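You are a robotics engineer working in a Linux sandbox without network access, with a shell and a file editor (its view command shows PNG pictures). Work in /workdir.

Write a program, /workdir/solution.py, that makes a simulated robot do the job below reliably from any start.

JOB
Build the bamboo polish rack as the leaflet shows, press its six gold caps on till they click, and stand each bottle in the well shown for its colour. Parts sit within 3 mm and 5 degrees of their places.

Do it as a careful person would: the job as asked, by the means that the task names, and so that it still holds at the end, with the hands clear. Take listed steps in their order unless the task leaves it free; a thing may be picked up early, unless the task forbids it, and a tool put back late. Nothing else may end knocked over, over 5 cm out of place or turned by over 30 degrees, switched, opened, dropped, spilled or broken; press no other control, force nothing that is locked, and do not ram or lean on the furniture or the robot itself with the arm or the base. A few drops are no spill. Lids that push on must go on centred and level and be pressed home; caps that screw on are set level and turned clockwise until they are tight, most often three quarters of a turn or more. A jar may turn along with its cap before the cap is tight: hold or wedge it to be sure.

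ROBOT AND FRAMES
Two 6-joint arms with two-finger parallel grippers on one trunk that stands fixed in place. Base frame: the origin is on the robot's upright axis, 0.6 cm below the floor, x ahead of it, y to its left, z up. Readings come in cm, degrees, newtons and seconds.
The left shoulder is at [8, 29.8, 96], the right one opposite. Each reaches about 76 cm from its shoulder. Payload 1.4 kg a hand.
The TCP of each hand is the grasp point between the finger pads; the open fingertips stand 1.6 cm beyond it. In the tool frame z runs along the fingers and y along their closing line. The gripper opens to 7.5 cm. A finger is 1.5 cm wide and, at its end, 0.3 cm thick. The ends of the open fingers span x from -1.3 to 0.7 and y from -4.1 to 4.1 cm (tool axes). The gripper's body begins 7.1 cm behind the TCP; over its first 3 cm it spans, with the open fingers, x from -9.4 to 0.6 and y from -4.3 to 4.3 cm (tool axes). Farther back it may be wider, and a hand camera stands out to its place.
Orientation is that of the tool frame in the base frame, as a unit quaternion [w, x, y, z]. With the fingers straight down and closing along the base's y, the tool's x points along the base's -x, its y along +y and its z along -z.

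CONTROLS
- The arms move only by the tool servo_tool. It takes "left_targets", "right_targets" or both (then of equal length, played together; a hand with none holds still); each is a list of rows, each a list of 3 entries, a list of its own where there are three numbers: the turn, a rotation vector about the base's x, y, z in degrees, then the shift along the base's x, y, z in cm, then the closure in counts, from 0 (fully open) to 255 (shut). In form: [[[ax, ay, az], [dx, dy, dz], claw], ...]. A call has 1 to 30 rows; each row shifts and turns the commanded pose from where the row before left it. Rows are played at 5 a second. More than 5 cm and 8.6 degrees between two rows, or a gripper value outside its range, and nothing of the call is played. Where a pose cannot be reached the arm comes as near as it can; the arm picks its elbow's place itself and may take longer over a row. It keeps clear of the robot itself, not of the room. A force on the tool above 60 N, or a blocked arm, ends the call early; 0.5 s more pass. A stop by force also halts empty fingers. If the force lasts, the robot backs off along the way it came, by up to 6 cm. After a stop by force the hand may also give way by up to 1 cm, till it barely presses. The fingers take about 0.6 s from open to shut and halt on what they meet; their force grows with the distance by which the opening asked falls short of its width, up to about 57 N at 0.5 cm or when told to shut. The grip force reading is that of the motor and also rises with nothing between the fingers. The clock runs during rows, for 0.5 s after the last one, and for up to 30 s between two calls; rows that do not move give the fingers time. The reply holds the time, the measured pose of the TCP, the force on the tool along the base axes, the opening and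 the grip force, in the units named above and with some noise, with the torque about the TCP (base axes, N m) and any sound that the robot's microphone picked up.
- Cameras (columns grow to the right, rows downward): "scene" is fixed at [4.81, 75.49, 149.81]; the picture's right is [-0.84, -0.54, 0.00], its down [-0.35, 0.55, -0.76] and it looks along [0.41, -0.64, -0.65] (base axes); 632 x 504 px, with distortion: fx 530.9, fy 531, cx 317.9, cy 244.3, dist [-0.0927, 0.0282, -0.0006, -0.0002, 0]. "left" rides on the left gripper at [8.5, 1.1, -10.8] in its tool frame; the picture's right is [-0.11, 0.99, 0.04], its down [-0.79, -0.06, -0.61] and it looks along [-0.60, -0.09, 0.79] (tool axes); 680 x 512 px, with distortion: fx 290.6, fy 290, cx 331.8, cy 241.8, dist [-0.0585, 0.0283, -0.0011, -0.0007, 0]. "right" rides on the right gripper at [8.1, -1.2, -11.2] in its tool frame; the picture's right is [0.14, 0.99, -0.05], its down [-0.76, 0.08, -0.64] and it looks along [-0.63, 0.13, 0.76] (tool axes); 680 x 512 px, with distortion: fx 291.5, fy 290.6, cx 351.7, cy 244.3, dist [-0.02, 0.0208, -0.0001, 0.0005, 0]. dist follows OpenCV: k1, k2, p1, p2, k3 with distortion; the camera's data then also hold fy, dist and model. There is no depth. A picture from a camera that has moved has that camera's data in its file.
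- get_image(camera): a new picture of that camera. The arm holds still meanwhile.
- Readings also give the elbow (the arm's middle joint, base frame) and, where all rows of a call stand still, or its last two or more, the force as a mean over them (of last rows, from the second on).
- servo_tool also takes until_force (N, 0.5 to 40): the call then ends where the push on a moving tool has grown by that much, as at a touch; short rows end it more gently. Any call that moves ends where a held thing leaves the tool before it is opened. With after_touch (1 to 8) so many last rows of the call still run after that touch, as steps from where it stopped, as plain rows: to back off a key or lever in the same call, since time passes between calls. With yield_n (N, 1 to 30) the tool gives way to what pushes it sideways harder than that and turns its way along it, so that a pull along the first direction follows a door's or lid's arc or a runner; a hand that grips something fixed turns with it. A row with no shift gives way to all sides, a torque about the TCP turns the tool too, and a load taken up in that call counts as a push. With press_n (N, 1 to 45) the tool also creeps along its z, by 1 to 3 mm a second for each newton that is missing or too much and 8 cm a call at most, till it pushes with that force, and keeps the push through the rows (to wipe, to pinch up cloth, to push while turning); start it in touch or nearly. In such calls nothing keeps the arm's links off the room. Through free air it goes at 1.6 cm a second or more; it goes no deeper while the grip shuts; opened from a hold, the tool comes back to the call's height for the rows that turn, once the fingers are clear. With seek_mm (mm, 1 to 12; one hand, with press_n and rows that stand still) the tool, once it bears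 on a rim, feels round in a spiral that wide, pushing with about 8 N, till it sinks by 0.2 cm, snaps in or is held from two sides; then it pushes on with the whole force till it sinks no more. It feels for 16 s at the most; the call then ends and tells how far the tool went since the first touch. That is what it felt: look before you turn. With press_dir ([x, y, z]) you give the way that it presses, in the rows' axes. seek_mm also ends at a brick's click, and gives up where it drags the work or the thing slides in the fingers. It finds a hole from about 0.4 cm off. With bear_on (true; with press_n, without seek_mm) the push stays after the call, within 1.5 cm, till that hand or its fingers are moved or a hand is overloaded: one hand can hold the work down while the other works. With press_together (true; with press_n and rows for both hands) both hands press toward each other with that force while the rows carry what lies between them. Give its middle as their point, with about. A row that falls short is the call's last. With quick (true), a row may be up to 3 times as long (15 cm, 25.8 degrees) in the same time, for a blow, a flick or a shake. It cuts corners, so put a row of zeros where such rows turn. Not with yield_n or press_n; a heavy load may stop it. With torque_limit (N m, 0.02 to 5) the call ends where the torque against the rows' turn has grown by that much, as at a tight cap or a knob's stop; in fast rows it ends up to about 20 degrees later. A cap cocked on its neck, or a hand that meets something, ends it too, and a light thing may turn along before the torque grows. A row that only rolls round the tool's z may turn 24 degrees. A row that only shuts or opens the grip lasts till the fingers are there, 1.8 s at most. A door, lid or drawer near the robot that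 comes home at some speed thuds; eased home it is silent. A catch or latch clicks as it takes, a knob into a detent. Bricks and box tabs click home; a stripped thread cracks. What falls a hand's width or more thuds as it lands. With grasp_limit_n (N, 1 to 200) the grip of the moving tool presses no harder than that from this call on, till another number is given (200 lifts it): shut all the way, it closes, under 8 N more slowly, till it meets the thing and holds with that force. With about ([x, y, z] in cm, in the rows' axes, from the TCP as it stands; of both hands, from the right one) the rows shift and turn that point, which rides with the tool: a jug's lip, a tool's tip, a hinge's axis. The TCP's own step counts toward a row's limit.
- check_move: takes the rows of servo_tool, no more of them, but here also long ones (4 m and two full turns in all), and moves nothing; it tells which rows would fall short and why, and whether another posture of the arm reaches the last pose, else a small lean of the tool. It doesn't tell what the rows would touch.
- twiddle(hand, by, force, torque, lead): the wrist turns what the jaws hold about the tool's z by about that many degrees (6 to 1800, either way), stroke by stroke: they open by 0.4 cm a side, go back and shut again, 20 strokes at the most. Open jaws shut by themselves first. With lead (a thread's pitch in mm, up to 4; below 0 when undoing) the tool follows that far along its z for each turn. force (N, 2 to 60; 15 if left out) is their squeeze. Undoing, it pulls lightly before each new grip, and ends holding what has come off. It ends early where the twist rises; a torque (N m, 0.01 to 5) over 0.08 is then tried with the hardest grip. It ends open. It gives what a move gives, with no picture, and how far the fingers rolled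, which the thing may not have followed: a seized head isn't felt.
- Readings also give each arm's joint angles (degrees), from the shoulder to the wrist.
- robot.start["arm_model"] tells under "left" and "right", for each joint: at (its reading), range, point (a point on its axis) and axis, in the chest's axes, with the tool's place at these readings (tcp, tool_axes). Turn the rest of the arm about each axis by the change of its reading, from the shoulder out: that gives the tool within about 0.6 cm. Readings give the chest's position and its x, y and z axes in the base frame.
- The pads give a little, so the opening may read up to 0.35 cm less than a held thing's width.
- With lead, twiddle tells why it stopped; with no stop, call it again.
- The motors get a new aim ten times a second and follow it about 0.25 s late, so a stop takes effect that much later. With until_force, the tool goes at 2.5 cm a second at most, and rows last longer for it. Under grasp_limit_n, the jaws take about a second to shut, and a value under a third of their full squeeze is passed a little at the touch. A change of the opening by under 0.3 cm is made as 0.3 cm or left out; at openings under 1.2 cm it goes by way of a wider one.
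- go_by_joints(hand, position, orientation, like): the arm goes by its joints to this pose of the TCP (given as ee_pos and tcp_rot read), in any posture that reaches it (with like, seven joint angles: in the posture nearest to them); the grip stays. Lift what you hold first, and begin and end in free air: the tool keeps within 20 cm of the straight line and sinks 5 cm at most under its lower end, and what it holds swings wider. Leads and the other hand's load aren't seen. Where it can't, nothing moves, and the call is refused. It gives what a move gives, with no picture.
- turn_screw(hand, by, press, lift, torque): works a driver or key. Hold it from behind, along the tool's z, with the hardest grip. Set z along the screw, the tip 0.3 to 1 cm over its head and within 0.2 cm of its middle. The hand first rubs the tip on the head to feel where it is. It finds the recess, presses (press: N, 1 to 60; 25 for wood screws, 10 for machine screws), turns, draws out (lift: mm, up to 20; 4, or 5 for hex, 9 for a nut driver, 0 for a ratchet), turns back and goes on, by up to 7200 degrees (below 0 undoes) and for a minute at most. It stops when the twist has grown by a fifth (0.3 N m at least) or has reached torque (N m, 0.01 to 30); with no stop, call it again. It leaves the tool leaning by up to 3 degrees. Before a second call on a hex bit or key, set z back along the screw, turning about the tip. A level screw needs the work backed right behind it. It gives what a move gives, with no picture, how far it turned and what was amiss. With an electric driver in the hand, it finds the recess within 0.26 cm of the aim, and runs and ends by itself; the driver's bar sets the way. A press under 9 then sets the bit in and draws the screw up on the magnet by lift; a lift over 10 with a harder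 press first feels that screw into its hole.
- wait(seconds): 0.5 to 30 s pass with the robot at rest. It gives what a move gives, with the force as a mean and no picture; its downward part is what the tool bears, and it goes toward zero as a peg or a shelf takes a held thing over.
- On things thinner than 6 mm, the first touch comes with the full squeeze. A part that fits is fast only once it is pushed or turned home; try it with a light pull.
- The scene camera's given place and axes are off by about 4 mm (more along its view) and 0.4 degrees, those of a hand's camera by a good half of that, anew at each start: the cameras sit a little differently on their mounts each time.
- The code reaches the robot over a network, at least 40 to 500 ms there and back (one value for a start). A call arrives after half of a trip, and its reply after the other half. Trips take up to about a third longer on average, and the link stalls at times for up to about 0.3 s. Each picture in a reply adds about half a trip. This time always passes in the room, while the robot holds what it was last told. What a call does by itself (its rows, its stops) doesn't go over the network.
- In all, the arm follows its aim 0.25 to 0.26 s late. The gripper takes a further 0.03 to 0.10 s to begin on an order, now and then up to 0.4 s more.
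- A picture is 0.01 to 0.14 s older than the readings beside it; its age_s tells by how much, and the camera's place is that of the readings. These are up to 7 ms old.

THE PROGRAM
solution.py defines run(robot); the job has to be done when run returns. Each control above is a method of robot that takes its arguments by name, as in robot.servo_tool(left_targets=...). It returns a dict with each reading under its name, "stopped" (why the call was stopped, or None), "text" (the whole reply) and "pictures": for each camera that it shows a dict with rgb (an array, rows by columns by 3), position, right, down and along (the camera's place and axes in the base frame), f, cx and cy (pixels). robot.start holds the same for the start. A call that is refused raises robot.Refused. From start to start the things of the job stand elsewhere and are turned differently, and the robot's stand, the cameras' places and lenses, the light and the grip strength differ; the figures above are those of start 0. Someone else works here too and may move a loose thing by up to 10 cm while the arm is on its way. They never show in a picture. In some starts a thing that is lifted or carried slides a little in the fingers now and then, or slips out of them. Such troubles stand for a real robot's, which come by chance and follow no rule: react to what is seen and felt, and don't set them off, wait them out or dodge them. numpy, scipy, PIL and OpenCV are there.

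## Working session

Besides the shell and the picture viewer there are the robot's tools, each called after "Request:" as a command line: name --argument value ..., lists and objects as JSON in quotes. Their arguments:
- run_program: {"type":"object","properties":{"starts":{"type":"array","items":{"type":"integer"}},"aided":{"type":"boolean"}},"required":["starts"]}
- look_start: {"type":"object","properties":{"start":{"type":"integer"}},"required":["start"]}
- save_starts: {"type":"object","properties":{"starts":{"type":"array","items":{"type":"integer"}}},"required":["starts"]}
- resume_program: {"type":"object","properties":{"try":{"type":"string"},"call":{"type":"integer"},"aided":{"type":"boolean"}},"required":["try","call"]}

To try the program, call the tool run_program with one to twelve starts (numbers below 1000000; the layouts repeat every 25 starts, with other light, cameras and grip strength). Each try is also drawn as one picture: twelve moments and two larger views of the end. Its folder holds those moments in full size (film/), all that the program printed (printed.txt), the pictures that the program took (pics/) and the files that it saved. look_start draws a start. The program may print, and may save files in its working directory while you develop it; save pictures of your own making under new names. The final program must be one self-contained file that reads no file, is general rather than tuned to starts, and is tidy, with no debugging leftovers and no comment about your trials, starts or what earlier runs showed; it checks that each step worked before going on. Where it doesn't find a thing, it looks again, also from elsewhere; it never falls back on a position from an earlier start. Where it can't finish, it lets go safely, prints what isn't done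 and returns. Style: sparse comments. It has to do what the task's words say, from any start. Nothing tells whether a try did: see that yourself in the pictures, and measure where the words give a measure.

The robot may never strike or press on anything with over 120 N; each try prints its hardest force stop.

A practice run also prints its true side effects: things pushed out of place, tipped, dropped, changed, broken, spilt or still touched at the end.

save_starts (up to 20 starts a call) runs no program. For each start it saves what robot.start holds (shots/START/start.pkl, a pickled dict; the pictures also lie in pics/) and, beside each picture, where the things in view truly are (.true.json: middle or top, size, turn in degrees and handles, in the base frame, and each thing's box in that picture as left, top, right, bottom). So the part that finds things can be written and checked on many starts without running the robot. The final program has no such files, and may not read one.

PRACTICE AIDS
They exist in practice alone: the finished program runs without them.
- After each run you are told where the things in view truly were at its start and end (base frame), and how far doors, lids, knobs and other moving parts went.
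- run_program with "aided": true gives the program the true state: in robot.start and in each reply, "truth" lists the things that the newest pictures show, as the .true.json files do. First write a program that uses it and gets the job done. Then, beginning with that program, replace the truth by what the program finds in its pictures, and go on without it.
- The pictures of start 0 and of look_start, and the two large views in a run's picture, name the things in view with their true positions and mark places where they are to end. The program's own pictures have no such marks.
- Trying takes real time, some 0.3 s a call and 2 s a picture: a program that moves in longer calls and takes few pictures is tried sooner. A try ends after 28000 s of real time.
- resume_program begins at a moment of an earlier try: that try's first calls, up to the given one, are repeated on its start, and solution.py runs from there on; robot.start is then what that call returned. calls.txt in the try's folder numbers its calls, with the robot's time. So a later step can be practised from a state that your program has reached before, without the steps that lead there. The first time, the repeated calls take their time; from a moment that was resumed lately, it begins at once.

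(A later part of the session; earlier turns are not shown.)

```bash
cd /workdir && cat parts/d_world.py
```

```text
# ---------------------------------------------------------------- what is where

RESTING = np.array([0.15, 0.15, 0, 0, 0, 0.02])


def on_table(reach, turn):
    """Uncertainty of a thing that lies flat, as a twist in level axes."""
    return RESTING + (0, 0, turn, reach, reach, 0)


class Thing:
    """A part. Its pose is kept relative to its carrier: the table (None), a hand (its name) or the base."""

    def __init__(self, shape, index):
        self.shape, self.slots = shape, slice(index, index + 6)
        self.carrier = self.local = self.fit = self.colour = None
        self.in_holder = self.lost = False


class World:
    """A Kalman filter over the arms' kinematic errors and the poses of the parts, fed by edges in the pictures."""

    HEIGHT, SCALE = 0, 1
    ARM = {"left": slice(2, 30), "right": slice(30, 58)}
    OFFSET, SAG, STAND, MOUNT, PLAY = slice(0, 6), slice(6, 10), slice(10, 16), slice(16, 22), slice(22, 28)
    ARM_DOUBT = np.array([1, 1, 1, 4, 3, 3, 0.3, 0.3, 2, 3, 0.3, 0.5, 0.01, 1.5, 1.5, 1.5,
                          0.25, 0.25, 0.25, 0.2, 0.2, 0.3, 0.12, 0.05, 0.05, 0.1, 0.14, 0.14])

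    def __init__(self, brackets, table_height):
        self.brackets, self.things, self.grey = brackets, [], {}
        self.furniture, self.right_limit = [], -50.0
        self.x = np.zeros(58)
        self.x[:2] = table_height, 0.96
        self.P = np.diag(np.r_[1.5, 0.03, self.ARM_DOUBT, self.ARM_DOUBT] ** 2)
        for hand in SIGN:
            self.x[self.ARM[hand]][self.SAG] = 0.35, 0.3, 3.5, 5.0
            # However the joints err, the fingertips are read to within about a centimetre.
            A = self.arm_jacobians(hand, np.array([0, 20, 95, 65, 0, 0]))[0][3:]
            A[:, self.HEIGHT] = 0
            self.P -= self.P @ A.T @ np.linalg.solve(A @ self.P @ A.T + 0.5 * np.eye(3), A @ self.P)
        self.first_doubt = self.P.copy()

    @property
    def scale(self):
        return self.x[self.SCALE]

    def stand(self, hand):
        pivot = mount_of(hand)
        return shift(*(pivot - UP * self.x[self.HEIGHT])) @ nudge(self.x[self.ARM[hand]][self.STAND]) @ shift(*-pivot)

    def joint_errors(self, hand, q):
        errors = self.x[self.ARM[hand]]
        return errors[self.OFFSET] + errors[self.PLAY] + np.r_[0, errors[self.SAG] * gravity_load(q), 0]

    def tool(self, hand, q):
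        """Where the tool truly is at these joint readings."""
        return self.stand(hand) @ fk(hand, q + self.joint_errors(hand, q))

    def joints(self, hand, T):
        """The readings at which the tool truly is at T, or None out of reach."""
        q = ik(hand, inv(self.stand(hand)) @ T)
        return None if q is None or np.any(np.abs(q[3:]) > HIGH_LIMIT[3:] + 1) else q - self.joint_errors(hand, q - self.joint_errors(hand, q))

    def bracket(self, hand):
        return self.brackets[hand] @ nudge(self.x[self.ARM[hand]][self.MOUNT])

    def arm_jacobians(self, hand, q):
        """Twists of the tool and of the camera, each in its own frame, for a change of each state."""
        tool = self.tool(hand, q)
        J = np.zeros((6, len(self.P)))
        for k in [self.HEIGHT, *range(58)[self.ARM[hand]]]:
            self.x[k] += 1e-4
            D = inv(tool) @ self.tool(hand, q)
            self.x[k] -= 1e-4
            J[:, k] = np.array([D[2, 1] / RAD, D[0, 2] / RAD, D[1, 0] / RAD, *D[:3, 3]]) / 1e-4
        camera = adjoint(inv(self.bracket(hand))) @ J
        camera[:, self.ARM[hand]][:, self.MOUNT] = np.eye(6)
        return J, camera

    def all(self, shape):
        return [thing for thing in self.things if thing.shape is shape]

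    def place_of(self, thing, tool=None):
        if thing.carrier is None:
            return thing.local
        return (tool if thing.carrier in SIGN else thing.carrier.local) @ thing.local

    def middle_of(self, thing):
        return apply(self.place_of(thing), thing.shape.middle * self.scale)

    def standing(self):
        return [thing for thing in self.things if thing.carrier not in SIGN and not thing.lost]

    def fixtures(self):
        return [(PLATFORM, shift(0, 0, -self.x[self.HEIGHT])), (WALL, shift(0, self.right_limit, 0))] + self.furniture

    def add(self, shape, T, doubt):
        thing = Thing(shape, len(self.P))
        self.P = np.pad(self.P, (0, 6))
        self.things.append(thing)
        self.put(thing, None, T, doubt)
        return thing

    def put(self, thing, carrier, local, doubt):
        thing.carrier, thing.local, thing.lost, thing.in_holder = carrier, local, False, False
        self.P[thing.slots] = self.P[:, thing.slots] = 0
        self.loosen(thing, doubt)

    def loosen(self, thing, doubt, pivot=None):
        """Adds uncertainty, given as a twist along the carrier's axes about the pivot."""
        A = adjoint(inv(thing.local) @ shift(*(thing.local[:3, 3] if pivot is None else pivot))) * doubt
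        self.P[thing.slots, thing.slots] += A @ A.T

    def fade(self, factor):
        """Trusts all that was learnt that many times less, though no less than at the start."""
        self.P = self.P * factor
        A = np.eye(len(self.P))[:58]
        self.P -= self.P @ A.T @ np.linalg.solve(A @ self.P @ A.T + self.first_doubt / (1 - 1 / factor), A @ self.P)

    def age(self, held):
        """Lets old pictures count for less, and allows for a slip of the held part."""
        drift = np.r_[0, 0, self.ARM_DOUBT, self.ARM_DOUBT] * 0.004
        self.P[:58, :58] += np.diag(drift ** 2)
        for thing in self.standing():
            self.loosen(thing, np.array([0.02, 0.02, 0.03, 0.015, 0.015, 0.002]) * (0.4 if thing.carrier else 1))
        if held:
            self.loosen(held, np.array([0.05, 0.5, 0.05, 0.04, 0.005, 0.04]), np.zeros(3))

    def carried(self, thing, tool_J):
        """The twist that a change of each state gives a part by way of its carrier."""
        if thing.carrier in SIGN:
            return adjoint(inv(thing.local)) @ tool_J
        A = np.zeros((6, len(self.P)))
        if thing.carrier:
            A[:, thing.carrier.slots] = adjoint(inv(thing.local))
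        return A

    def hand_over(self, thing, carrier, hand, q):
        """Passes a part to or from the hand, keeping what is known of its pose."""
        tool, tool_J = self.tool(hand, q), self.arm_jacobians(hand, q)[0]
        T, F = self.place_of(thing, tool), np.eye(len(self.P))
        F[thing.slots] += self.carried(thing, tool_J)
        thing.carrier, thing.local, thing.in_holder = carrier, np.eye(4), False
        thing.local = inv(self.place_of(thing, tool)) @ T
        F[thing.slots] -= self.carried(thing, tool_J)
        self.P = F @ self.P @ F.T

    def reframe(self, thing, turn):
        """Turns a symmetrical part's frame within it."""
        F = np.eye(len(self.P))
        F[thing.slots, thing.slots] = adjoint(inv(turn))
        thing.local, self.P = thing.local @ turn, F @ self.P @ F.T

    def constrain(self, thing, local, free, doubt, pivot):
        """Moves a part to where its contacts put it; only along the free axes does the earlier uncertainty stay."""
        A, F = adjoint(inv(local) @ shift(*pivot)), np.eye(len(self.P))
        F[thing.slots, thing.slots] = (A * free) @ np.linalg.inv(A)
        thing.local, self.P = local, F @ self.P @ F.T
        self.loosen(thing, np.array(doubt), pivot)

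    def locate(self, view):
        """Sets the view's camera pose from the present calibration."""
        self.x[self.ARM[view.hand]][self.PLAY] = view.play
        view.pose = self.tool(view.hand, view.q) @ self.bracket(view.hand)
        view.grey = self.grey.get(view.hand)
        if view.clear is None:
            view.hide_gripper(self.bracket(view.hand))

    def hidden(self, points, eye, placed):
        out = np.zeros(len(points), bool)
        rays = unit(points - eye)
        for shape, T in placed:
            to_middle = apply(T, shape.middle * self.scale) - eye
            near = (to_middle @ to_middle - (rays @ to_middle) ** 2 < shape.radius ** 2) & ~out
            if near.any():
                out[near] = shape.blocks(apply(inv(T), points[near]) / self.scale, apply(inv(T), eye) / self.scale)
        return out

    def visible_outline(self, view, shape, T, placed):
        """Local points, pixels and pixel normals of the edges that the view should show."""
        eye = view.pose[:3, 3]
        points, tangents = shape.outline(apply(inv(T), eye) / self.scale)
        points = points * self.scale
        seen = inv(view.pose) @ T
        uv = view.project(apply(seen, points))
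        keep = view.at(view.clear, uv)
        keep[keep] = ~self.hidden(apply(T, points[keep]), eye, placed)
        points, uv = points[keep], uv[keep]
        normal = unit(view.project(apply(seen, points + 0.02 * tangents[keep])) - uv)[:, ::-1] * (1, -1)
        return points, uv, normal

    def agreement(self, shape, poses, views, outlines=None, blur=3.0, masks=None):
        """How well each pose agrees with the paint in the views and, given outlines, with their edges."""
        paint = {name: np.zeros((2, len(poses))) for name in shape.core}
        edge = np.zeros((2, len(poses)))
        for k, view in enumerate(views):
            seen = inv(view.pose) @ poses
            for name, points in shape.core.items():
                uv = view.project(apply_all(seen, points * self.scale))
                votes = view.at(view.paint(name), uv) * (view.at(masks[k], uv) if masks else 1)
                paint[name] += votes.mean(1), np.abs(votes).mean(1)
            if outlines and len(outlines[k][0]):
                points, _, normal = outlines[k]
                uv = view.project(apply_all(seen, points))
                layer = np.round(np.arctan2(normal[:, 1], normal[:, 0]) / RAD / 30).astype(int) % 6
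                clear = view.at(view.clear, uv)
                near = np.maximum(0, 1 - view.at(view.edge_distances(), uv, layer) / (4 * blur))
                edge[0] += np.where(clear, near, 0.3).sum(1)
                edge[1] += len(points)
        return np.min([votes / (count + 0.1) for votes, count in paint.values()], 0), edge[0] / (edge[1] + 1)

    def settle(self, shape, T, spread, views, placed=(), masks=None, count=400, rounds=5):
        """Samples poses round T, ever closer, for the one that agrees best. Gives it with both agreements."""
        random = np.random.default_rng(0)
        mean, weigh = np.zeros(6), np.linalg.inv(spread + 1e-8 * np.eye(6))
        for _ in range(rounds):
            centre = T @ nudge(mean)
            outlines = [self.visible_outline(view, shape, centre, [(shape, centre), *placed]) for view in views]
            outlines = [[part[::1 + len(part) // 90] for part in outline] for outline in outlines]
            twists = mean + random.standard_normal((count, 6)) @ np.linalg.cholesky(spread + 1e-8 * np.eye(6)).T
            twists[0] = mean
            nearest = min(np.linalg.norm(view.pose[:3, 3] - centre[:3, 3]) for view in views)
            blur = np.clip(1.5 * self.scatter(shape, spread) * views[0].focal[0] / nearest, 3, 40)
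            paint, edge = self.agreement(shape, T @ nudges(twists), views, outlines, blur, masks)
            score = 0.5 * paint + edge - 0.002 * ((twists @ weigh) * twists).sum(1)
            best = twists[np.argsort(-score)[:count // 16]]
            mean, spread = best[0], (best - best[0]).T @ (best - best[0]) / len(best) * 0.6 + 0.02 * spread
        paint, edge = self.agreement(shape, (T @ nudge(mean))[None], views, outlines, 3.0, masks)
        return T @ nudge(mean), paint[0], edge[0]

    @staticmethod
    def scatter(shape, spread):
        """Roughly how far the points of a shape stray under this covariance of its twist."""
        points = shape.skin[::1 + len(shape.skin) // 12] * (1 if shape.period else UP)
        rows = np.concatenate([np.cross(points[:, None], np.eye(3)) * RAD, np.tile(np.eye(3), (len(points), 1, 1))], 2)
        return np.sqrt(max(((rows @ spread) * rows).sum() / len(points) / 2, 0))

    def track(self, view):
        """Observes a picture. Where parts don't fit, it tries again, doubting first the arm, then those parts."""
        def snapshot():
            return self.x.copy(), self.P.copy(), [(thing.local, thing.fit) for thing in self.things], view.pose, view.play

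        def restore(state):
            self.x, self.P, view.pose, view.play = state[0].copy(), state[1].copy(), *state[3:]
            for thing, (local, fit) in zip(self.things, state[2]):
                thing.local, thing.fit = local, fit

        before = snapshot()
        quality = self.observe(view)
        best = snapshot()
        for doubt_arm in (True, False):
            misfits = [thing for thing in self.things if thing.fit is not None and thing.fit < (0.55 if thing.shape.period else 0.35)]
            if not misfits or doubt_arm and quality > 0.65:
                continue
            restore(before)
            if doubt_arm:
                self.fade(6)
            else:
                for thing in misfits:
                    if thing.carrier in SIGN:
                        self.loosen(thing, np.array([1, 5, 1, 0.4, 0.05, 0.4]), PAD * UP)
                    else:
                        self.loosen(thing, np.array([1.5, 1.5, 0.5, 0.1, 0.1, 0.15]) if thing.carrier or thing.in_holder else on_table(0.6, 3))
            other = self.observe(view, 4 if doubt_arm else 1)
            note("  retrack", doubt_arm, [t.shape.name for t in misfits], quality, other)  # dev
            if other > quality and np.mean([thing.fit or 0 for thing in misfits]) > 0.15 + np.mean([best[2][self.things.index(thing)][1] for thing in misfits]):
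                quality, best = other, snapshot()
            restore(best)

    def observe(self, view, slack=1):
        """Corrects arm and parts by one picture. Each part's fit becomes the share of its edges that were found."""
        hand = view.hand
        play = np.arange(58)[self.ARM[hand]][self.PLAY]
        self.P[play] = self.P[:, play] = 0
        self.P[play, play] = (slack * self.ARM_DOUBT[self.PLAY]) ** 2
        self.locate(view)
        tool_J, camera_J = self.arm_jacobians(hand, view.q)
        present = [thing for thing in self.things if not thing.lost and (thing.carrier == hand or thing.carrier not in SIGN)]
        prior_x, prior_places = self.x.copy(), [thing.local for thing in self.things]
        for thing in self.things:
            thing.fit = None

        def assume(change):
            self.x = prior_x + change[:58]
            for thing, local in zip(self.things, prior_places):
                thing.local = local @ nudge(change[thing.slots])
            tool = self.tool(hand, view.q)
            view.pose, view.play = tool @ self.bracket(hand), self.x[play]
            places = {thing: self.place_of(thing, tool) for thing in present}
            solids = [(thing.shape, T) for thing, T in places.items()]
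            return places, solids + self.furniture + [(HOLDER_RAILS, T) for thing, T in places.items() if thing.in_holder]

        def relative_jacobian(thing):
            A = self.carried(thing, tool_J) - adjoint(inv(places[thing]) @ view.pose) @ camera_J
            A[:, thing.slots] += np.eye(6)
            return A

        change, doubt = np.zeros(len(self.P)), self.P
        places, solids = assume(change)
        shown = {}
        for thing in present:
            if np.linalg.norm(places[thing][:3, 3] - view.pose[:3, 3]) < 58:
                count = len(self.visible_outline(view, thing.shape, places[thing], solids)[0])
                if count >= (25 if thing.shape.period else 8):
                    shown[thing] = count
        reach = {}
        for thing in sorted(shown, key=shown.get, reverse=True):
            A = relative_jacobian(thing)
            spread = A @ doubt @ A.T
            zoom = view.focal[0] / np.linalg.norm(apply(places[thing], thing.shape.middle) - view.pose[:3, 3])
            reach[thing] = 2.5 * self.scatter(thing.shape, spread) * zoom
            if reach[thing] > 8:
                others = [solid for solid in solids if solid[1] is not places[thing] or solid[0] is HOLDER_RAILS]
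                T, paint, edge = self.settle(thing.shape, places[thing], spread, [view], others, count=800, rounds=7)
                if edge > 0.4:
                    noise = np.diag(np.repeat([(2 / zoom / thing.shape.radius / RAD) ** 2, (1 / zoom) ** 2], 3))
                    gain = doubt @ A.T @ np.linalg.inv(spread + noise)
                    change, doubt = change + gain @ twist_of(inv(places[thing]) @ T), doubt - gain @ A @ doubt
                    places, solids = assume(change)

        rounds = 5 if max(reach.values(), default=0) > 4 else 3
        information = np.zeros_like(self.P)
        for step in range(rounds):
            blocks = []
            for thing in shown:
                points, uv, normal = self.visible_outline(view, thing.shape, places[thing], solids)
                points, uv, normal = (part[lone_edges(uv, normal)] for part in (points, uv, normal))
                if len(points) < 6:
                    continue
                span = max(2.0, np.clip(reach[thing], 3, 7) * 0.65 ** step)
                offset, found = view.find_edges(uv, normal, np.full(len(uv), span))
                thing.fit = np.mean(found & (np.abs(offset) < 1.2))
                if step >= rounds - 1 and thing.fit < 0.3:
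                    continue
                seen = inv(view.pose) @ places[thing]
                moved = view.project(apply(seen, points[:, None] + 0.01 * np.eye(3))) - uv[:, None]
                slope = (moved * normal[:, None]).sum(2) / 0.01
                rows = np.c_[np.cross(points, slope) * RAD, slope, (slope * points).sum(1) / self.scale]
                A = np.vstack([relative_jacobian(thing), np.eye(len(self.P))[self.SCALE]])
                noise = span / 4 * (1.5 if thing.shape.period else 2.5) * max(1, found.sum() / 50) ** 0.5
                blocks.append((A, rows[found], offset[found] + rows[found] @ (A @ change), span / 3.5, noise))
            for _ in range(3):
                information, pull = np.zeros_like(self.P), np.zeros(len(self.P))
                for A, rows, target, soft, noise in blocks:
                    weight = 1 / (1 + ((target - rows @ (A @ change)) / soft) ** 2) / noise ** 2
                    information += A.T @ ((rows.T * weight) @ rows) @ A
                    pull += A.T @ (rows.T @ (weight * target))
                change = np.linalg.solve(np.eye(len(pull)) + self.P @ information, self.P @ pull)
            places, solids = assume(change)
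        P = np.linalg.solve(np.eye(len(change)) + self.P @ information, self.P)
        self.P = (P + P.T) / 2
        counts = {thing: min(count, 80) for thing, count in shown.items() if thing.fit is not None}
        return sum(thing.fit * count for thing, count in counts.items()) / max(1, sum(counts.values()))

    def search(self, shape, views, rests, most, cells, spread=(0.3, 0.3, 3, 0.4, 0.4, 0.1), least=(0.3, 0.55)):
        """Poses of up to so many parts of this shape, over these spots of the table, that no known part accounts for."""
        placed = [(thing.shape, self.place_of(thing)) for thing in self.standing()] + self.furniture * (shape is CAP)
        masks = [~view.cover([apply(inv(view.pose) @ T, hull * self.scale) for other, T in placed for hull in other.hulls], 2)
                 for view in views]
        heart = next(iter(shape.core.values())).mean(0) * self.scale
        guesses = []
        for rest in rests:
            rest = pose(rest[:3, :3], rest[:3, 3] * self.scale)
            spots = cells
            for name, core in list(shape.core.items())[:None if rest[2, 2] > 0.9 else 1]:
                height = UP * apply(rest, core.mean(0) * self.scale)[2]
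                votes = np.array([view.votes(name, spots + height, mask) for view, mask in zip(views, masks)])
                spots = spots[votes.sum(0) > 0.2 * np.abs(votes).sum(0) + min(1.0, 0.3 * len(views))]
            spots = spots + UP * apply(rest, heart)[2]
            spots = np.random.default_rng(0).permutation(spots)[:4000]
            period = shape.period if abs(rest[2, 2]) > 0.9 else 360
            for yaw in np.arange(0, period or 1, 6 if shape.period else 15):
                R = rz(yaw) @ rest[:3, :3]
                poses = np.tile(pose(R), (len(spots), 1, 1))
                poses[:, :3, 3] = spots - R @ heart
                guesses.append(poses)
        guesses = np.concatenate(guesses)
        guesses = guesses[self.plausible(shape, guesses, views, masks)]
        paint = self.agreement(shape, guesses, views, masks=masks)[0]
        corners = apply_all(guesses, shape.skin[::1 + len(shape.skin) // 8])
        tried = []
        core = np.vstack(list(shape.core.values())) * self.scale
        while len(tried) < 12 + 6 * most and len(paint) and paint.max() > 0.3:
            k = paint.argmax()
            A = adjoint(pose(guesses[k][:3, :3].T)) * spread
            near = self.best_views(views, guesses[k])
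            T, _, edge = result = self.settle(shape, guesses[k], A @ A.T, near, placed, masks, 160, 3)
            if edge > least[1] - 0.15:
                T, _, edge = result = self.settle(shape, T, A @ A.T / 3, near, placed, masks, 160, 4)
            tried.append(result)
            paint[np.linalg.norm(corners - corners[k], axis=2).max(1) < 1.0 + 0.1 * shape.radius] = -1
            if edge > 0.7:
                inside = shape.distance(apply_all(inv(T) @ guesses, core).reshape(-1, 3) / self.scale) < 0.4
                paint[inside.reshape(len(guesses), -1).mean(1) > 0.3] = -1
        found = []
        for T, paint, edge in sorted(tried, key=lambda result: -0.5 * result[1] - result[2]):
            apart = all(other.distance(apply(inv(U) @ T, core) / self.scale).min() > 0.1
                        for other, U in placed + [(shape, U) for U, _ in found])
            if paint > least[0] and edge > least[1] + 0.4 * max(0, 0.8 - paint) and apart and len(found) < most:
                found.append((T, 0.5 * paint + edge))
        return found

    def plausible(self, shape, guesses, views, masks):
        """Indices of the best guesses by a quick test of a few inner points."""
        name, core = next(iter(shape.core.items()))
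        order = np.argsort(-np.linalg.norm(core - core.mean(0), axis=1))
        keep, misses = np.arange(len(guesses)), np.zeros(len(guesses))
        for tested, point in enumerate(core[order] * self.scale):
            spots = guesses[keep, :3, :3] @ point + guesses[keep, :3, 3]
            misses[keep] += sum(view.votes(name, spots, mask) for view, mask in zip(views, masks)) < 0
            keep = keep[misses[keep] <= 2 + 0.15 * tested]
        return keep[np.argsort(misses[keep] + np.random.default_rng(0).random(len(keep)))[:6000]]

    @staticmethod
    def best_views(views, T):
        """The nearest few views of a place, and a spread of the others."""
        showing = [view for view in views if view.at(view.clear, view.pixels(T[:3, 3]))] or views
        showing = sorted(showing, key=lambda view: np.linalg.norm(view.pose[:3, 3] - T[:3, 3]))
        return showing[:3] + showing[3:11][::1 + len(showing) // 8]


def lone_edges(uv, normal):
    """Leaves out edges that run so close beside another that the picture merges them."""
    keep = np.ones(len(uv), bool)
    if len(uv) > 1:
        a, b = cKDTree(uv).query_pairs(12, output_type="ndarray").T
        gap = np.abs(((uv[a] - uv[b]) * normal[a]).sum(1))
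        twins = (np.abs((normal[a] * normal[b]).sum(1)) > 0.985) & (gap > 0.8) & (gap < 2.8)
        keep[a[twins]] = keep[b[twins]] = False
    return keep
```

```bash
cd /workdir && cat parts/e_leaflet.py parts/f_arm.py
```

```text
# ---------------------------------------------------------------- the leaflet

PLAN_CORNERS = np.array([(-1, 1, 0), (1, 1, 0), (1, -1, 0), (-1, -1, 0)]) * (4.1, 3.13, 0)


def brown_quads(view):
    """Corners of four-sided brown patches: top left, top right, bottom right, bottom left."""
    brown = cv2.morphologyEx((view.paint("wood") > 0).astype(np.uint8), cv2.MORPH_CLOSE, np.ones((3, 3)))
    for contour in cv2.findContours(brown, cv2.RETR_LIST, cv2.CHAIN_APPROX_NONE)[0]:
        if cv2.contourArea(contour) < 500:
            continue
        hull = cv2.convexHull(contour)
        corners = cv2.approxPolyDP(hull, 0.04 * cv2.arcLength(hull, True), True)[:, 0].astype(np.float32)
        if len(corners) != 4 or not 0.9 < cv2.contourArea(contour) / cv2.contourArea(corners) < 1.15:
            continue
        rim = contour[:, 0] + 4 * unit(contour[:, 0] - corners.mean(0))
        if np.mean(view.at(view.paint("wood"), rim) < 0) < 0.93:
            continue
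        if cv2.contourArea(corners, True) < 0:
            corners = corners[::-1]
        rise = (unit(view.rays(corners)) @ view.pose[:3, :3].T)[:, 2]
        yield np.roll(corners, -np.argmax(rise + np.roll(rise, -1)), 0)


class Plan:
    """A sighting of the leaflet's view from above: its pose, and the nine colours from the back row to the front."""

    def __init__(self, view, corners):
        square = np.float32([(0, 0), (236, 0), (236, 180), (0, 180)])
        flat = cv2.warpPerspective(view.rgb, cv2.getPerspectiveTransform(corners, square), (237, 181), flags=cv2.INTER_CUBIC)
        y, x = np.mgrid[-24:25, -24:25]
        radius = np.hypot(x, y)
        rim, wood = np.abs(radius - 15.5) < 2, (np.abs(radius - 22) < 2) & (np.abs(y) < 18)
        red = np.log(flat[..., 0] + 4.0)
        contrast = cv2.filter2D(red, -1, wood / wood.sum() - rim / rim.sum())
        rings, self.tones = [], []
        for row, column in itertools.product((37, 90, 143), (66, 118, 170)):
            window = contrast[row - 6:row + 7, column - 6:column + 7]
            down, right = np.array(np.unravel_index(window.argmax(), window.shape)) - 6 + (row, column)
            rings.append(window.max())
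            self.tones.append(tone_of(flat[down - 24:down + 25, right - 24:right + 25][radius < 11].mean(0)) - view.grey)
        self.clarity = min(rings)
        self.pixels = cv2.contourArea(corners)
        _, turn, offset = cv2.solvePnP(PLAN_CORNERS, view.rays(corners)[:, :2].copy(), np.eye(3), None, flags=cv2.SOLVEPNP_IPPE)
        self.pose = view.pose @ pose(cv2.Rodrigues(turn)[0], offset[:, 0])


def tone_of(rgb):
    r, g, b = np.log(np.asarray(rgb, float) + 4)
    return np.array([r - g, g - b, max(r, g, b)])


def find_plans(views):
    plans = [Plan(view, corners) for view in views for corners in brown_quads(view)]
    plans = [plan for plan in plans if plan.clarity > 0.1 and plan.pose[0, 2] < -0.6 and 1 < plan.pose[2, 3] < 14]
    return sorted(plans, key=lambda plan: -plan.clarity * plan.pixels ** 0.5)


def bottle_tone(world, bottle, views):
    """The colour of a bottle's body, from the side that each view faces."""
    T = world.place_of(bottle)
    placed = [(thing.shape, world.place_of(thing)) for thing in world.standing()]
    around = np.vstack([ring((0, 0, z), 1.4, 24)[:, :3] for z in (1.0, 1.5, 2.0, 2.5)])
    points = apply(T, around * world.scale)
    tones = []
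    for view in views:
        eye = view.pose[:3, 3]
        facing = (unit(around * (1, 1, 0)) @ T[:3, :3].T * unit(eye - points)).sum(1) > 0.3
        uv = view.pixels(points[facing & ~world.hidden(points, eye, placed)])
        uv = uv[view.at(view.clear, uv)]
        if len(uv) > 8 and np.linalg.norm(eye - T[:3, 3]) < 55:
            tones.append(tone_of(np.median(view.at(view.rgb, uv), 0)) - view.grey)
    return np.median(tones, 0) if tones else None


def colour_features(tones):
    """Hue and saturation as a point in a disc, and how pale the colour is; alike for print and paint."""
    red, yellow, light = np.array(tones).T
    rgb = np.exp(np.c_[red, 0 * red, -yellow])
    rgb /= rgb.max(1, keepdims=True)
    hue = unit(np.c_[rgb @ (1, -0.5, -0.5), rgb @ (0, 0.866, -0.866)])
    saturation = 1 - rgb.min(1)
    saturation /= np.median(saturation)
    pale = light + np.log(rgb.mean(1))
    return np.c_[hue * np.minimum(saturation / 0.6, 1)[:, None], 0.4 * saturation, 0.15 * (pale - pale.mean()) / pale.std()]


def match_colours(shown, painted):
    """For each colour on the leaflet, the index of the bottle that has it."""
    cost = ((colour_features(shown)[:, None] - colour_features(painted)) ** 2).sum(2)
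    return linear_sum_assignment(cost)[1]


# ---------------------------------------------------------------- moving the arms

STIFFNESS = np.array([80, 80, 80, 10, 10, 10.0])
FRICTION = np.array([0.12, 0.24, 0.18, 0.13, 0.11, 0.15])
FULL_OPENING = 7.5
PLATFORM = Shape("platform", 360, {}, [], [((-30, -44, 79), (15.8, 44, 86))])
LEAFLET = Shape("leaflet", 360, {}, [], [((-34, -7, -1), (10, 28, 0))])
WALL = Shape("wall", 360, {}, [], [((0, -20, 0), (100, 0, 80))])


class Trouble(Exception):
    """A step went wrong; the job looks again and has another try."""


def camera_pose(picture):
    u, _, v = np.linalg.svd(np.array([picture["right"], picture["down"], picture["along"]], float).T)
    return pose(u @ v, picture["position"])


def hand_balls(width, bracket):
    """Balls (x, y, z, radius) in the tool frame that outline fingers, body and camera."""
    balls = []
    for z in (1.5, 1.0, 0.3, -0.4, -1.1, -1.9, -2.7, -3.5, -4.4, -5.3, -6.2):
        far, out = np.interp(-z, (-1.6, 1, 5.3, 7.1), (-0.5, -2.3, -7.1, -8.6)), np.interp(-z, (-1.6, 1, 5.3), (0.3, 0.75, 2.4))
        for x, y in itertools.product(np.linspace(far + 0.1, 0.5, 2 + int(-far / 0.9)), (0.1, out - 0.1)):
            balls += [(x, side * (width / 2 + y), z, 0.1) for side in (-1, 1)]
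    body = lattice(np.linspace(-8.4, -0.4, 6), np.linspace(-3.5, 3.5, 5), [-7.3], [1.0])
    motor = lattice([-HAND_OFFSET], [0], (-11, -14, -17), [3.8])
    return np.vstack([balls, body, motor, [(*apply(bracket, (0, 0, -1)), 1.8), (4, 0, -12.5, 1.8)]])


def within_limits(q, margin=0.0):
    return q is not None and np.all(q > LOW_LIMIT + margin) and np.all(q < HIGH_LIMIT - margin)


class Arm:
    def __init__(self, robot, world, hand):
        self.robot, self.world, self.hand = robot, world, hand
        self.held, self.clicks = None, 0
        self.lag, self.trend = np.zeros(6), np.zeros(6)
        self.read(robot.start)
        self.aim, self.command = self.q, fk(hand, self.q)
        self.claw = self.counts(self.width)
        self.home = ik(hand, pose(tool_rot(0, 0), mount_of(hand) + (17, 0, 1)))

    @staticmethod
    def counts(width):
        return int(np.clip(255 * (1 - width / FULL_OPENING), 0, 255))

    def read(self, reply):
        self.reply = reply
        self.clicks += "click" in reply["text"].lower()
        self.q = ik(self.hand, read_pose(reply, self.hand))
        self.width = reply[self.hand + "_grip_width"]

    def tool(self):
        return self.world.tool(self.hand, self.q)

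    def play(self, path, pushes=itertools.repeat(0)):
        """Follows these joint readings, one row each where the step allows it, making up for sag and friction."""
        rows = []
        for q, push in zip(path, pushes):
            self.trend, self.aim = np.clip(self.trend + (q - self.aim) / 0.15, -1, 1), q
            T = fk(self.hand, q + self.lag + FRICTION * self.trend + push)
            turn, step = rotvec(T[:3, :3] @ self.command[:3, :3].T), T[:3, 3] - self.command[:3, 3]
            count = 1 + int(max(np.linalg.norm(turn) / 8.4, np.linalg.norm(step) / 4.8))
            rows += [[(turn / count).tolist(), (step / count).tolist(), self.claw]] * count
            self.command = T
        for first in range(0, len(rows), 30):
            self.read(self.robot.servo_tool(**{self.hand + "_targets": rows[first:first + 30]}))
            if self.reply["stopped"]:
                self.aim, self.command = self.q, fk(self.hand, self.q)
                raise Trouble(f"the {self.hand} arm was stopped: {self.reply['stopped']}")

    def glide(self, waypoints, pace=1.0, learn=0.3):
        """Moves through free air along straight lines in joint space, easing in and out."""
        corners = np.array([self.q, *waypoints])
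        dense = np.vstack([np.linspace(a, b, 8, endpoint=False) for a, b in zip(corners, corners[1:])] + [corners[-1]])
        poses = [fk(self.hand, q) for q in dense]
        steps = np.array([twist_of(inv(A) @ B) for A, B in zip(poses, poses[1:])])
        effort = np.r_[0, np.cumsum(np.maximum(np.linalg.norm(steps[:, :3], axis=1) / 8, np.linalg.norm(steps[:, 3:], axis=1) / 4))]
        count = int(np.ceil(effort[-1] / pace + 1.4))
        speed = np.minimum(1, np.minimum((np.arange(count) + 1) / 2, (count - np.arange(count)) / 3))
        marks = np.cumsum(np.r_[speed, 0]) / speed.sum() * effort[-1]
        self.play(np.array([np.interp(marks, effort, column) for column in dense.T]).T)
        miss = corners[-1] - self.q
        if np.abs(miss[:3]).max() > 2.5:
            note("resync", self.hand, miss)  # dev
            self.command = fk(self.hand, self.q + self.lag)
        else:
            self.lag = np.clip(self.lag + learn * miss * (np.abs(miss) < 1.5), -2, 2)

    def joints(self, T):
        q = self.world.joints(self.hand, T)
        if not within_limits(q, -3):
            raise Trouble(f"a pose is out of the {self.hand} arm's reach")
        return q

    def slide(self, T, pace=0.5, learn=0.7):
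        """Moves the tool along a straight line."""
        start = self.tool()
        self.glide([self.joints(blend(start, T, share)) for share in (1 / 3, 2 / 3, 1)], pace, learn)

    def trim(self, tolerance):
        """Takes out what is left of the last move's error."""
        for _ in range(3):
            miss = (fk(self.hand, self.aim) - fk(self.hand, self.q))[:3, 3]
            note("  trim", miss)  # dev
            if np.linalg.norm(miss * (1, 1, 0.7)) < tolerance:
                break
            self.play([self.aim] * 2)
            self.lag = np.clip(self.lag + 0.8 * (self.aim - self.q), -2, 2)

    def push_for(self, q, force, point):
        """How far the soft joints must be overdriven at q to exert a force at a point of the tool frame."""
        here = apply(self.world.tool(self.hand, q), point)
        levers = np.array([apply(self.world.tool(self.hand, q + 0.01 * e), point) - here for e in np.eye(6)]) / RAD
        return levers @ force / STIFFNESS / RAD

    def grip(self, width, **options):
        if self.counts(width) != self.claw:
            self.claw = self.counts(width)
            self.read(self.robot.servo_tool(**{self.hand + "_targets": [[[0, 0, 0], [0, 0, 0], self.claw]]}, **options))

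    def snap(self):
        """A picture taken with the arm at rest."""
        for _ in range(4):
            picture = self.robot.get_image(camera=self.hand)["pictures"][self.hand]
            before, self.q = self.q, ik(self.hand, camera_pose(picture) @ inv(self.world.brackets[self.hand]))
            if np.abs(twist_of(inv(fk(self.hand, before)) @ fk(self.hand, self.q))[3:]).max() < 0.08:
                break
            note("resnap", self.q - before)  # dev
        return View(self.hand, picture, self.q, self.width)

    def look(self):
        view = self.snap()
        self.world.age(self.held)
        self.world.track(view)
        saw(self.world, view)  # dev
        return view

    def clearance(self, configurations, width, load=None, ignore=(), extra=(), floor=0.0, tips=0.0):
        """For each configuration, the gap between the arm with its load (shape, pose in the tool) and all else."""
        world = self.world
        balls = hand_balls(width, world.bracket(self.hand))
        if load:
            balls = np.vstack([balls, np.c_[apply(load[1], load[0].skin * world.scale), np.zeros(len(load[0].skin))]])
        radii = np.r_[balls[:, 3] - tips * (balls[:, 2] > 0.5), 4.0, 4.0, 4.0]
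        points = []
        for q in configurations:
            _, fore, _, _, tool = world.stand(self.hand) @ np.array(links(self.hand, q + world.joint_errors(self.hand, q)))
            points.append(np.vstack([apply(tool, balls[:, :3]), apply(fore, np.outer((1, 0.75, 0.5), UP * FOREARM))]))
        points = np.vstack(points)
        radii = np.tile(radii, len(configurations))
        gap = points[:, 2] - radii - floor
        solids = [(thing.shape, world.place_of(thing), world.scale) for thing in world.standing() if thing not in ignore]
        solids += [(shape, T, world.scale) for shape, T in extra] + [(shape, T, 1.0) for shape, T in world.fixtures()]
        for shape, T, scale in solids:
            near = np.linalg.norm(points - apply(T, shape.middle * scale), axis=1) - radii < shape.radius + 3
            if near.any():
                gap[near] = np.minimum(gap[near], shape.distance(apply(inv(T), points[near]) / scale) * scale - radii[near])
        return np.minimum(gap.reshape(len(configurations), -1).min(1), 3)

    def lifted(self, q, height):
        """A configuration with the hand about that much higher."""
        higher = ik(self.hand, raised(fk(self.hand, q), height))
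        if higher is None or higher[2] < LOW_LIMIT[2]:
            swing = height / np.linalg.norm((fk(self.hand, q)[:3, 3] - mount_of(self.hand))[:2]) / RAD
            higher = q + swing * np.array([0, -1, 0, 0.5, 0, 0])
        return np.clip(higher, LOW_LIMIT, HIGH_LIMIT)

    def travel(self, goal):
        """Goes to a configuration, passing over whatever stands between."""
        load = self.held and (self.held.shape, self.held.local)
        heights = [self.world.tool(self.hand, q)[2, 3] for q in (self.q, goal)]
        ends = self.clearance([self.q, goal], self.width, load)
        best = None
        for level in (0, 11, 15, 19, 23, 27):
            way = [self.q] + [self.lifted(q, level - z) for q, z in zip((self.q, goal), heights) if level > z + 0.5] + [goal]
            samples = np.vstack([np.linspace(a, b, 3 + int(np.abs(b - a).max() / 2.5)) for a, b in zip(way, way[1:])])
            away = np.array([np.abs(samples - end).max(1) for end in (self.q, goal)])
            wanted = np.minimum(2.2, (ends[:, None] - 0.4 + 0.06 * away).min(0))
            spare = (self.clearance(samples, self.width, load) - wanted).min()
            if best is None or spare > best[0]:
                best = spare, way
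            if spare >= 0:
                break
        if best[0] < -1.5:
            raise Trouble(f"the {self.hand} arm has no free way")
        self.glide(best[1][1:], 0.85 if self.held else 1.0)

    def park(self):
        if np.abs(self.q - self.home).max() > 3:
            self.travel(self.home)

    def viewpoint(self, target, distance, tilt, swing=0.0, roll=0.0):
        """A free configuration, if there is one, from which the camera sees the target past the fingers."""
        offset = target - mount_of(self.hand)
        R = tool_rot(np.arctan2(offset[1], offset[0]) / RAD + swing, tilt, roll)
        for farther in (0, 3, 6, 10, 15):
            eye = target - (distance + farther) * R @ (-np.sin(22 * RAD), 0, np.cos(22 * RAD))
            q = self.world.joints(self.hand, pose(R, eye - R @ self.world.bracket(self.hand)[:3, 3]))
            if within_limits(q) and self.clearance([q], self.width, floor=2.0)[0] > 2.5:
                return q
        return None

    def look_at(self, target, ways):
        views = []
        for way in ways:
            q = self.viewpoint(target, *way)
            if q is not None:
                self.travel(q)
                views.append(self.look())
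        return views
```

```bash
cd /workdir && cat parts/g_survey.py parts/h_plan.py
```

```text
# ---------------------------------------------------------------- looking over the table

TABLE_AREA = (14, 86, -66, 70)
KIT = {SHELF: 3, SIDE: 2, BOTTLE: 9, CAP: 6}
# Azimuth and heading (both toward the middle), radius and tilt of the hand.
SURVEY = {"left": [(0, 0, 17, 10), (0, -30, 21, 20), (-30, 15, 21, 20), (-28, 45, 32, 20), (8, 70, 40, 12),
                   (14, 5, 43, 20), (30, 30, 41, 10), (48, 0, 36, 5), (35, 45, 29, 5), (10, 10, 24, 0)],
          "right": [(0, 0, 26, 0), (10, -45, 38, 10), (3, -10, 43, 20), (3, 45, 38, 10),
                    (14, 5, 43, 20), (30, 30, 41, 10), (48, 0, 36, 5), (35, 45, 29, 5)]}
# Distance, tilt, swing and roll of closer looks.
CLOSE_LOOKS = [(27, 0, 0, 55), (28, 22, -40, 0), (28, 25, 0, 0), (28, 22, 40, 0), (27, 0, 0, -55)]


def spots_in(area, step):
    return lattice(np.arange(area[0], area[1], step), np.arange(area[2], area[3], step), [0])


def level(T, height=None):
    return pose(rz(yaw_of(T)), (T[0, 3], T[1, 3], T[2, 3] if height is None else height))


class Bench:
    """The two arms and what they know of the table."""

    def __init__(self, robot):
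        start = robot.start
        brackets = {hand: inv(read_pose(start, hand)) @ camera_pose(start["pictures"][hand]) for hand in SIGN}
        self.world = World(brackets, table_height=74.5)
        self.arms = {hand: Arm(robot, self.world, hand) for hand in SIGN}
        self.base = self.room = None

    def use(self, hand):
        """Hands the middle of the table to one arm."""
        for arm in self.arms.values():
            if arm.hand != hand:
                arm.park()
        return self.arms[hand]

    def sweep(self, hand, turn=0.0):
        arm, inward, views = self.use(hand), -SIGN[hand], []
        arm.grip(FULL_OPENING)
        for azimuth, heading, radius, tilt in SURVEY[hand]:
            place = mount_of(hand) + rz(inward * (azimuth + turn)) @ (radius, 0, 3)
            arm.travel(np.clip(ik(hand, pose(tool_rot(inward * (heading - 2 * turn), tilt), place)), LOW_LIMIT, HIGH_LIMIT))
            views.append(arm.snap())
        return views

    def learn_table_colour(self, views):
        spots = lattice(np.arange(32, 52), np.arange(-35, 35), [0])
        for hand in SIGN:
            tones = []
            for view in views:
                if view.hand == hand:
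                    self.world.locate(view)
                    uv = view.pixels(spots)
                    tones.append(view.at(view.tones(), uv[view.at(view.clear, uv)]))
            tones, grey = np.vstack(tones), np.zeros(3)
            for tint in (0.3, 0.2, 0.12):
                grey = np.median(tones[np.linalg.norm((tones - grey)[:, :2], axis=1) < tint], 0)
            self.world.grey[hand] = grey
        for view in views:
            self.world.locate(view)

    def find_base(self, views):
        """Finds the base with arms that are not yet calibrated, and calibrates both on it."""
        world, best = self.world, {}
        for view in views:
            world.locate(view)
            for T, score in world.search(BASE, [view], BASE.rests, 1, spots_in((25, 70, -35, 35), 1.0), (3, 3, 4, 1, 1, 1), (0.7, 0.45)):
                score += 0.5 * view.at(view.clear, view.pixels(apply(T, BASE.skin))).mean()
                if score > best.get(view.hand, [1.3])[0]:
                    best[view.hand] = score, level(T, 0), view
        note("base", [(round(s, 2), T[:3, 3]) for s, T, _ in best.values()])  # dev
        if len(best) < 2:
            return False
        for _, T, first in sorted(best.values(), key=lambda sighting: -sighting[0]):
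            self.base = self.base or world.add(BASE, T if T[0, 1] > 0 else T @ pose(rz(180)), on_table(2, 4))
            for view in sorted(views, key=lambda view: np.abs(view.q - first.q).sum()):
                if view.hand == first.hand:
                    world.observe(view)
        return True

    def find_kit(self, views):
        world = self.world
        self.find_leaflet(views)
        for shape, count in KIT.items():
            missing = count - len(world.all(shape))
            if not missing:
                continue
            for view in views:
                world.locate(view)
            cells = spots_in(TABLE_AREA, 0.4)
            if not shape.period:
                self.map_table(views)
                cells = cells[self.room_at(cells) > -2.5]
            for T, score in world.search(shape, views, shape.rests[:1], missing, cells, least=(0.3, 0.47 if shape is CAP else 0.55)):
                note("found", shape.name, T[:3, 3], round(yaw_of(T)), round(score, 2))  # dev
                thing = world.add(shape, level(T, shape.rests[0][2, 3] * world.scale), on_table(0.3, 2))
                if shape is SIDE:
                    thing.in_holder = True
                    world.loosen(thing, np.array([0.5, 0.5, 0, 0, 0, 0.05]))
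            if shape in (SIDE, CAP):
                world.fade(2)
                for view in views:
                    world.observe(view)
        return all(len(world.all(shape)) == count for shape, count in KIT.items())

    def map_table(self, views):
        """For each centimetre of the table, the distance to its edge or to anything that isn't of the kit."""
        world = self.world
        xs, ys = np.arange(*TABLE_AREA[:2]), np.arange(*TABLE_AREA[2:])
        cells = lattice(xs, ys, [0])
        placed = [(thing.shape, world.place_of(thing)) for thing in world.standing()]
        bare, other = np.zeros((2, len(cells)))
        for view in views:
            world.locate(view)
            known = view.cover([apply(inv(view.pose) @ T, hull * world.scale) for shape, T in placed for hull in shape.hulls], 3)
            votes = view.votes("table", cells, ~known)
            bare, other = bare + (votes > 0), other + (votes < 0)
        free = bare > 0.5 * other
        for shape, T in placed:
            if shape is not SIDE:
                free |= shape.distance(apply(inv(T), cells) / world.scale) < 1.5
        free = np.pad(ndimage.median_filter(free.reshape(len(xs), len(ys)), 3), 1)
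        patches = ndimage.label(ndimage.binary_opening(free, np.ones((3, 3))))[0]
        free &= ndimage.binary_dilation(patches == np.bincount(patches[patches > 0]).argmax(), iterations=2)
        self.room = np.where(free, ndimage.distance_transform_edt(free) - 0.5, 0.5 - ndimage.distance_transform_edt(~free))[1:-1, 1:-1]

    def room_at(self, points):
        return ndimage.map_coordinates(self.room, (points[:, :2] - TABLE_AREA[::2]).T, order=1, cval=-5)

    def find_leaflet(self, views):
        for view in views:
            self.world.locate(view)
        plans = find_plans(views)[:3]
        self.world.furniture = [(LEAFLET, plan.pose) for plan in plans[:1]]
        return plans

    def read_leaflet(self, views):
        """The nine colours that the leaflet shows, or None."""
        plans = self.find_leaflet(views)
        for ways in ([(24, 30), (22, 35, 15), (24, 25, -15)], [(30, 40), (30, 20, 20), (26, 30, -20)]):
            target = plans[0].pose[:3, 3] if plans else self.base.local[:3, 3] + (12, 0, 10)
            views = views + self.use("right").look_at(target, ways)
            plans = self.find_leaflet(views)
            if len(plans) == 3 and plans[0].clarity > 0.25:
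                break
        return np.median([plan.tones for plan in plans], 0) if plans else None

    def survey(self):
        """Finds the kit, and gives the bottles in the leaflet's order."""
        world, views = self.world, []
        for turn in (0, 6, -5):
            views = views[-18:] + self.sweep("left", turn) + self.sweep("right", turn)
            keep("sweep", self, views)  # dev
            if not world.grey:
                self.learn_table_colour(views)
            if (self.base or self.find_base(views)) and self.find_kit(views):
                break
        else:
            raise Trouble("the whole kit wasn't found")
        self.map_table(views)
        rightmost = min(apply(thing.local, thing.shape.skin)[:, 1].min() for thing in world.things)
        world.right_limit = min(-43, rightmost - 7)
        painted = [bottle_tone(world, bottle, views) for bottle in world.all(BOTTLE)]
        shown = self.read_leaflet(views)
        if shown is None or any(tone is None for tone in painted):
            raise Trouble("the colours couldn't be read")
        for bottle, tone in zip(world.all(BOTTLE), painted):
            bottle.colour = tone
        for hand in ("right", "left"):
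            self.use(hand).look_at(self.base.local[:3, 3], CLOSE_LOOKS)
        self.shown = shown  # dev
        return [world.all(BOTTLE)[k] for k in match_colours(shown, painted)]


# ---------------------------------------------------------------- choosing how to carry a part

RELAY_COST = 4.0


class Hold:
    """A way to grip a part: the tool's pose in the part's frame, with the pads' middle at the given point."""

    def __init__(self, R, point, width, cost, floor=0.2, precise=True):
        tips = lattice((-0.5, 0.6), (-width / 2 - 0.5, width / 2 + 0.5), [1.6 - PAD]) @ R.T
        self.point = np.array([point[0], point[1], max(point[2], floor - tips[:, 2].min())])
        self.tool = pose(R, self.point - PAD * R[:, 2])
        self.width, self.cost, self.precise = width, cost, precise
        self.opening = min(width + 1.5, FULL_OPENING)


def holds(shape, s):
    if shape is SIDE:
        for heading, tilt in itertools.product((90, -90), range(-10, 51, 10)):
            for cost, point in enumerate([(0, 2.3, 3.7), (0, 4.6, 5.8), (0, -1, 3.4)]):
                yield Hold(tool_rot(heading, tilt), np.array(point) * s, 1.2 * s, cost / 2 + ((tilt - 15) / 25) ** 2)
        for heading, tilt in itertools.product((0, 180), range(-60, 71, 10)):
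            yield Hold(tool_rot(heading, tilt), (0, 5 * s, 0), 5 * s, 1.5 + ((tilt - 10) / 25) ** 2, 5.6 * s, -20 <= tilt <= 40)
    elif shape is SHELF:
        for x, tilt in itertools.product((0, -2.5, 2.5, -5, -7.5), range(0, 41, 10)):
            for skew in (0, -6, 6) if tilt < 30 else (0,):
                cost = (x / 3) ** 2 + ((tilt - 8) / 25) ** 2 + abs(skew)
                yield Hold(rx(skew) @ tool_rot(0, tilt), (x * s, 0, 0), 4.7 * s, cost, 0.25, abs(x) < 6 and not skew)
    elif shape is CAP:
        for tilt in (-50, -36, -20, 0, 12, 24, 34, 42, 47, 51, 60):
            yield Hold(tool_rot(0, tilt), (0, 0, 0.75), 1.6 * s, ((tilt - 12) / 22) ** 2, 0.2, -25 < tilt < 45)
        for roll in (-15, 15):
            yield Hold(tool_rot(0, 54, roll), (0, 0, 0.75), 1.6 * s, 8, 0.1, False)
    else:
        for tilt in (-60, -45, -20, 0, 12, 24, 36, 48, 62):
            yield Hold(tool_rot(0, tilt), (0, 0, 5.2 * s), 1.55 * s, ((tilt - 12) / 30) ** 2)


def variants(shape, T):
    """The poses in which a part looks as it does at T."""
    if not shape.period and abs(T[2, 2]) < 0.7:
        T = T @ pose(rz(np.arctan2(T[2, 1], T[2, 0]) / RAD))
    return [T @ pose(rz(turn)) for turn in range(0, 360, shape.period or 15)]


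def strain(q):
    """How awkward a configuration is."""
    if not within_limits(q):
        return np.inf
    spare = np.minimum(q - LOW_LIMIT, HIGH_LIMIT - q)
    return 2 * (np.maximum(0, 1 - spare / (10, 10, 30, 10, 10, 10)) ** 2).sum() + (q[4] / 50) ** 2 + (q[5] / 150) ** 2


class Stop:
    """One end of a carry: an arm with a hold on the part at pose T, which it comes to from a height above."""

    def __init__(self, arm, hold, T, height, cost):
        self.arm, self.hold, self.T, self.height, self.cost = arm, hold, T, height, cost


class Planner:
    def __init__(self, bench):
        self.bench, self.world = bench, bench.world

    def stop(self, arm, thing, hold, T, entry=None):
        """The best way for this arm and hold to get at the part at pose T. The entry is the motion from T to where fitting starts."""
        world, shape, best, bound = self.world, thing.shape, None, np.inf
        top = apply(T, shape.skin * world.scale)[:, 2].max()
        options = [(strain(world.joints(arm.hand, U @ hold.tool)), U) for U in variants(shape, T)]
        for cost, U in sorted(options, key=lambda option: option[0]):
            if cost >= bound:
                break
            height = max(3.5, top + 2 - apply(U, hold.point)[2])
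            moves = [shift(0, 0, h) for h in (0, 1.5, height)] + ([] if entry is None else [entry, raised(entry, 3.5)])
            way = [world.joints(arm.hand, move @ U @ hold.tool) for move in moves]
            if not all(within_limits(q, 0 if entry is None else 2) for q in way):
                continue
            gap = arm.clearance(way[:3], hold.opening, ignore=[thing], extra=[(shape, U)], floor=-0.6, tips=0.5).min()
            cost = max([cost] + [strain(q) for q in way[3:4]]) + 4 * max(0, 1 - gap / 0.9) ** 2
            if gap > 0.3 and cost < bound:
                best, bound = Stop(arm, hold, U, height, cost), cost
        return best

    def stops(self, thing, T, choices, entry=None):
        stops = [self.stop(arm, thing, hold, T, entry) for arm in self.bench.arms.values() for hold in choices]
        return sorted(filter(None, stops), key=lambda stop: stop.cost + stop.hold.cost)

    def free_poses(self, thing, rest):
        """Poses on the table or the bare base where a part can be put down with room round it, and how cramped each is."""
        world, shape, s = self.world, thing.shape, self.world.scale
        rest = pose(rest[:3, :3], rest[:3, 3] * s)
        period = shape.period if abs(rest[2, 2]) > 0.9 else 360
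        poses = np.array([shift(*spot) @ pose(rz(yaw)) @ rest for spot in spots_in((22, 60, -36, 42), 2.0)
                          for yaw in range(0, period or 1, 30)])
        points = apply_all(poses, shape.skin[::1 + len(shape.skin) // 40] * s).reshape(-1, 3) * (1, 1, 0) + 0.6 * UP
        room = self.bench.room_at(points) - 1
        for other in world.standing():
            if other is not thing and not other.carrier:
                room = np.minimum(room, other.shape.distance(apply(inv(other.local), points) / s) * s)
        room = room.reshape(len(poses), -1).min(1)
        found = [(T, max(0, 4 - gap) / 3) for T, gap in zip(poses, room) if gap > 1.2]
        if shape is SIDE:
            found += [(self.bench.base.local @ pose(rz(yaw), (x, 0, BASE_TOP * s)) @ rest, 0.2)
                      for x in (-2, 2) for yaw in (-30, 0, 30, 150, 180, 210)]
        return found

    def relay(self, thing, firsts, lasts, rest, bound):
        """The cheapest place to put a part down between one of the first holds and one of the last."""
        world, options = self.world, []
        poses = self.free_poses(thing, rest)
        poses = [poses[k] for k in np.random.default_rng(0).permutation(len(poses))[:600 if thing.shape.period else 70]] + poses[-12:]

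        def rough(stops, T):
            ways = variants(thing.shape, T)[::1 if thing.shape.period else 3]
            costs = [stop.cost + stop.hold.cost + min(strain(world.joints(stop.arm.hand, U @ stop.hold.tool)) for U in ways)
                     for stop in stops]
            return (min(costs), stops[np.argmin(costs)]) if stops else (0, None)

        for T, cramped in poses:
            (cost, first), (further, last) = rough(firsts, T), rough(lasts, T)
            options.append((cost + further + cramped, cramped, T, first, last))
        best = None
        for cost, cramped, T, first, last in sorted(options, key=lambda option: option[0])[:60]:
            if cost >= bound:
                break
            ends = [(stop, self.stop(stop.arm, thing, stop.hold, T)) for stop in (first, last) if stop]
            if all(there for _, there in ends):
                cost = cramped + sum(stop.cost + stop.hold.cost + there.cost for stop, there in ends)
                if cost < bound:
                    best, bound = ends[0], cost
        return best

    def carry(self, thing, seat):
        """The next carry toward the seat: where to pick, where to put, and whether that is the seat itself."""
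        choices = list(holds(thing.shape, self.world.scale))
        firsts = self.stops(thing, self.world.place_of(thing), choices)
        lasts = self.stops(thing, seat, [hold for hold in choices if hold.precise], entry_motion(thing.shape, seat, self.world.scale))
        if not firsts or not lasts:
            raise Trouble(f"a {thing.shape.name}{chr(39) + 's place' if firsts else ''} can't be reached")
        direct = [(a.cost + a.hold.cost + 1.5 * b.cost, a, b) for a in firsts for b in lasts if (a.arm, a.hold) == (b.arm, b.hold)]
        cost, pick, put = min(direct, key=lambda option: option[0], default=(np.inf, None, None))
        if cost > RELAY_COST + 1:
            few = [[stop for arm in self.bench.arms.values() for stop in [stop for stop in stops if stop.arm is arm][:count]]
                   for stops, count in ((firsts, 4), (lasts, 2))]
            relay = self.relay(thing, *few, pose(), cost - RELAY_COST)
            for rest in (pose(), thing.shape.rests[-1]):
                if not relay and not pick:
                    relay = self.relay(thing, few[0], [], rest, np.inf)
            if relay:
                return *relay, False
        if not pick:
            raise Trouble(f"there is no way to bring a {thing.shape.name} to its place")
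        return pick, put, True
```

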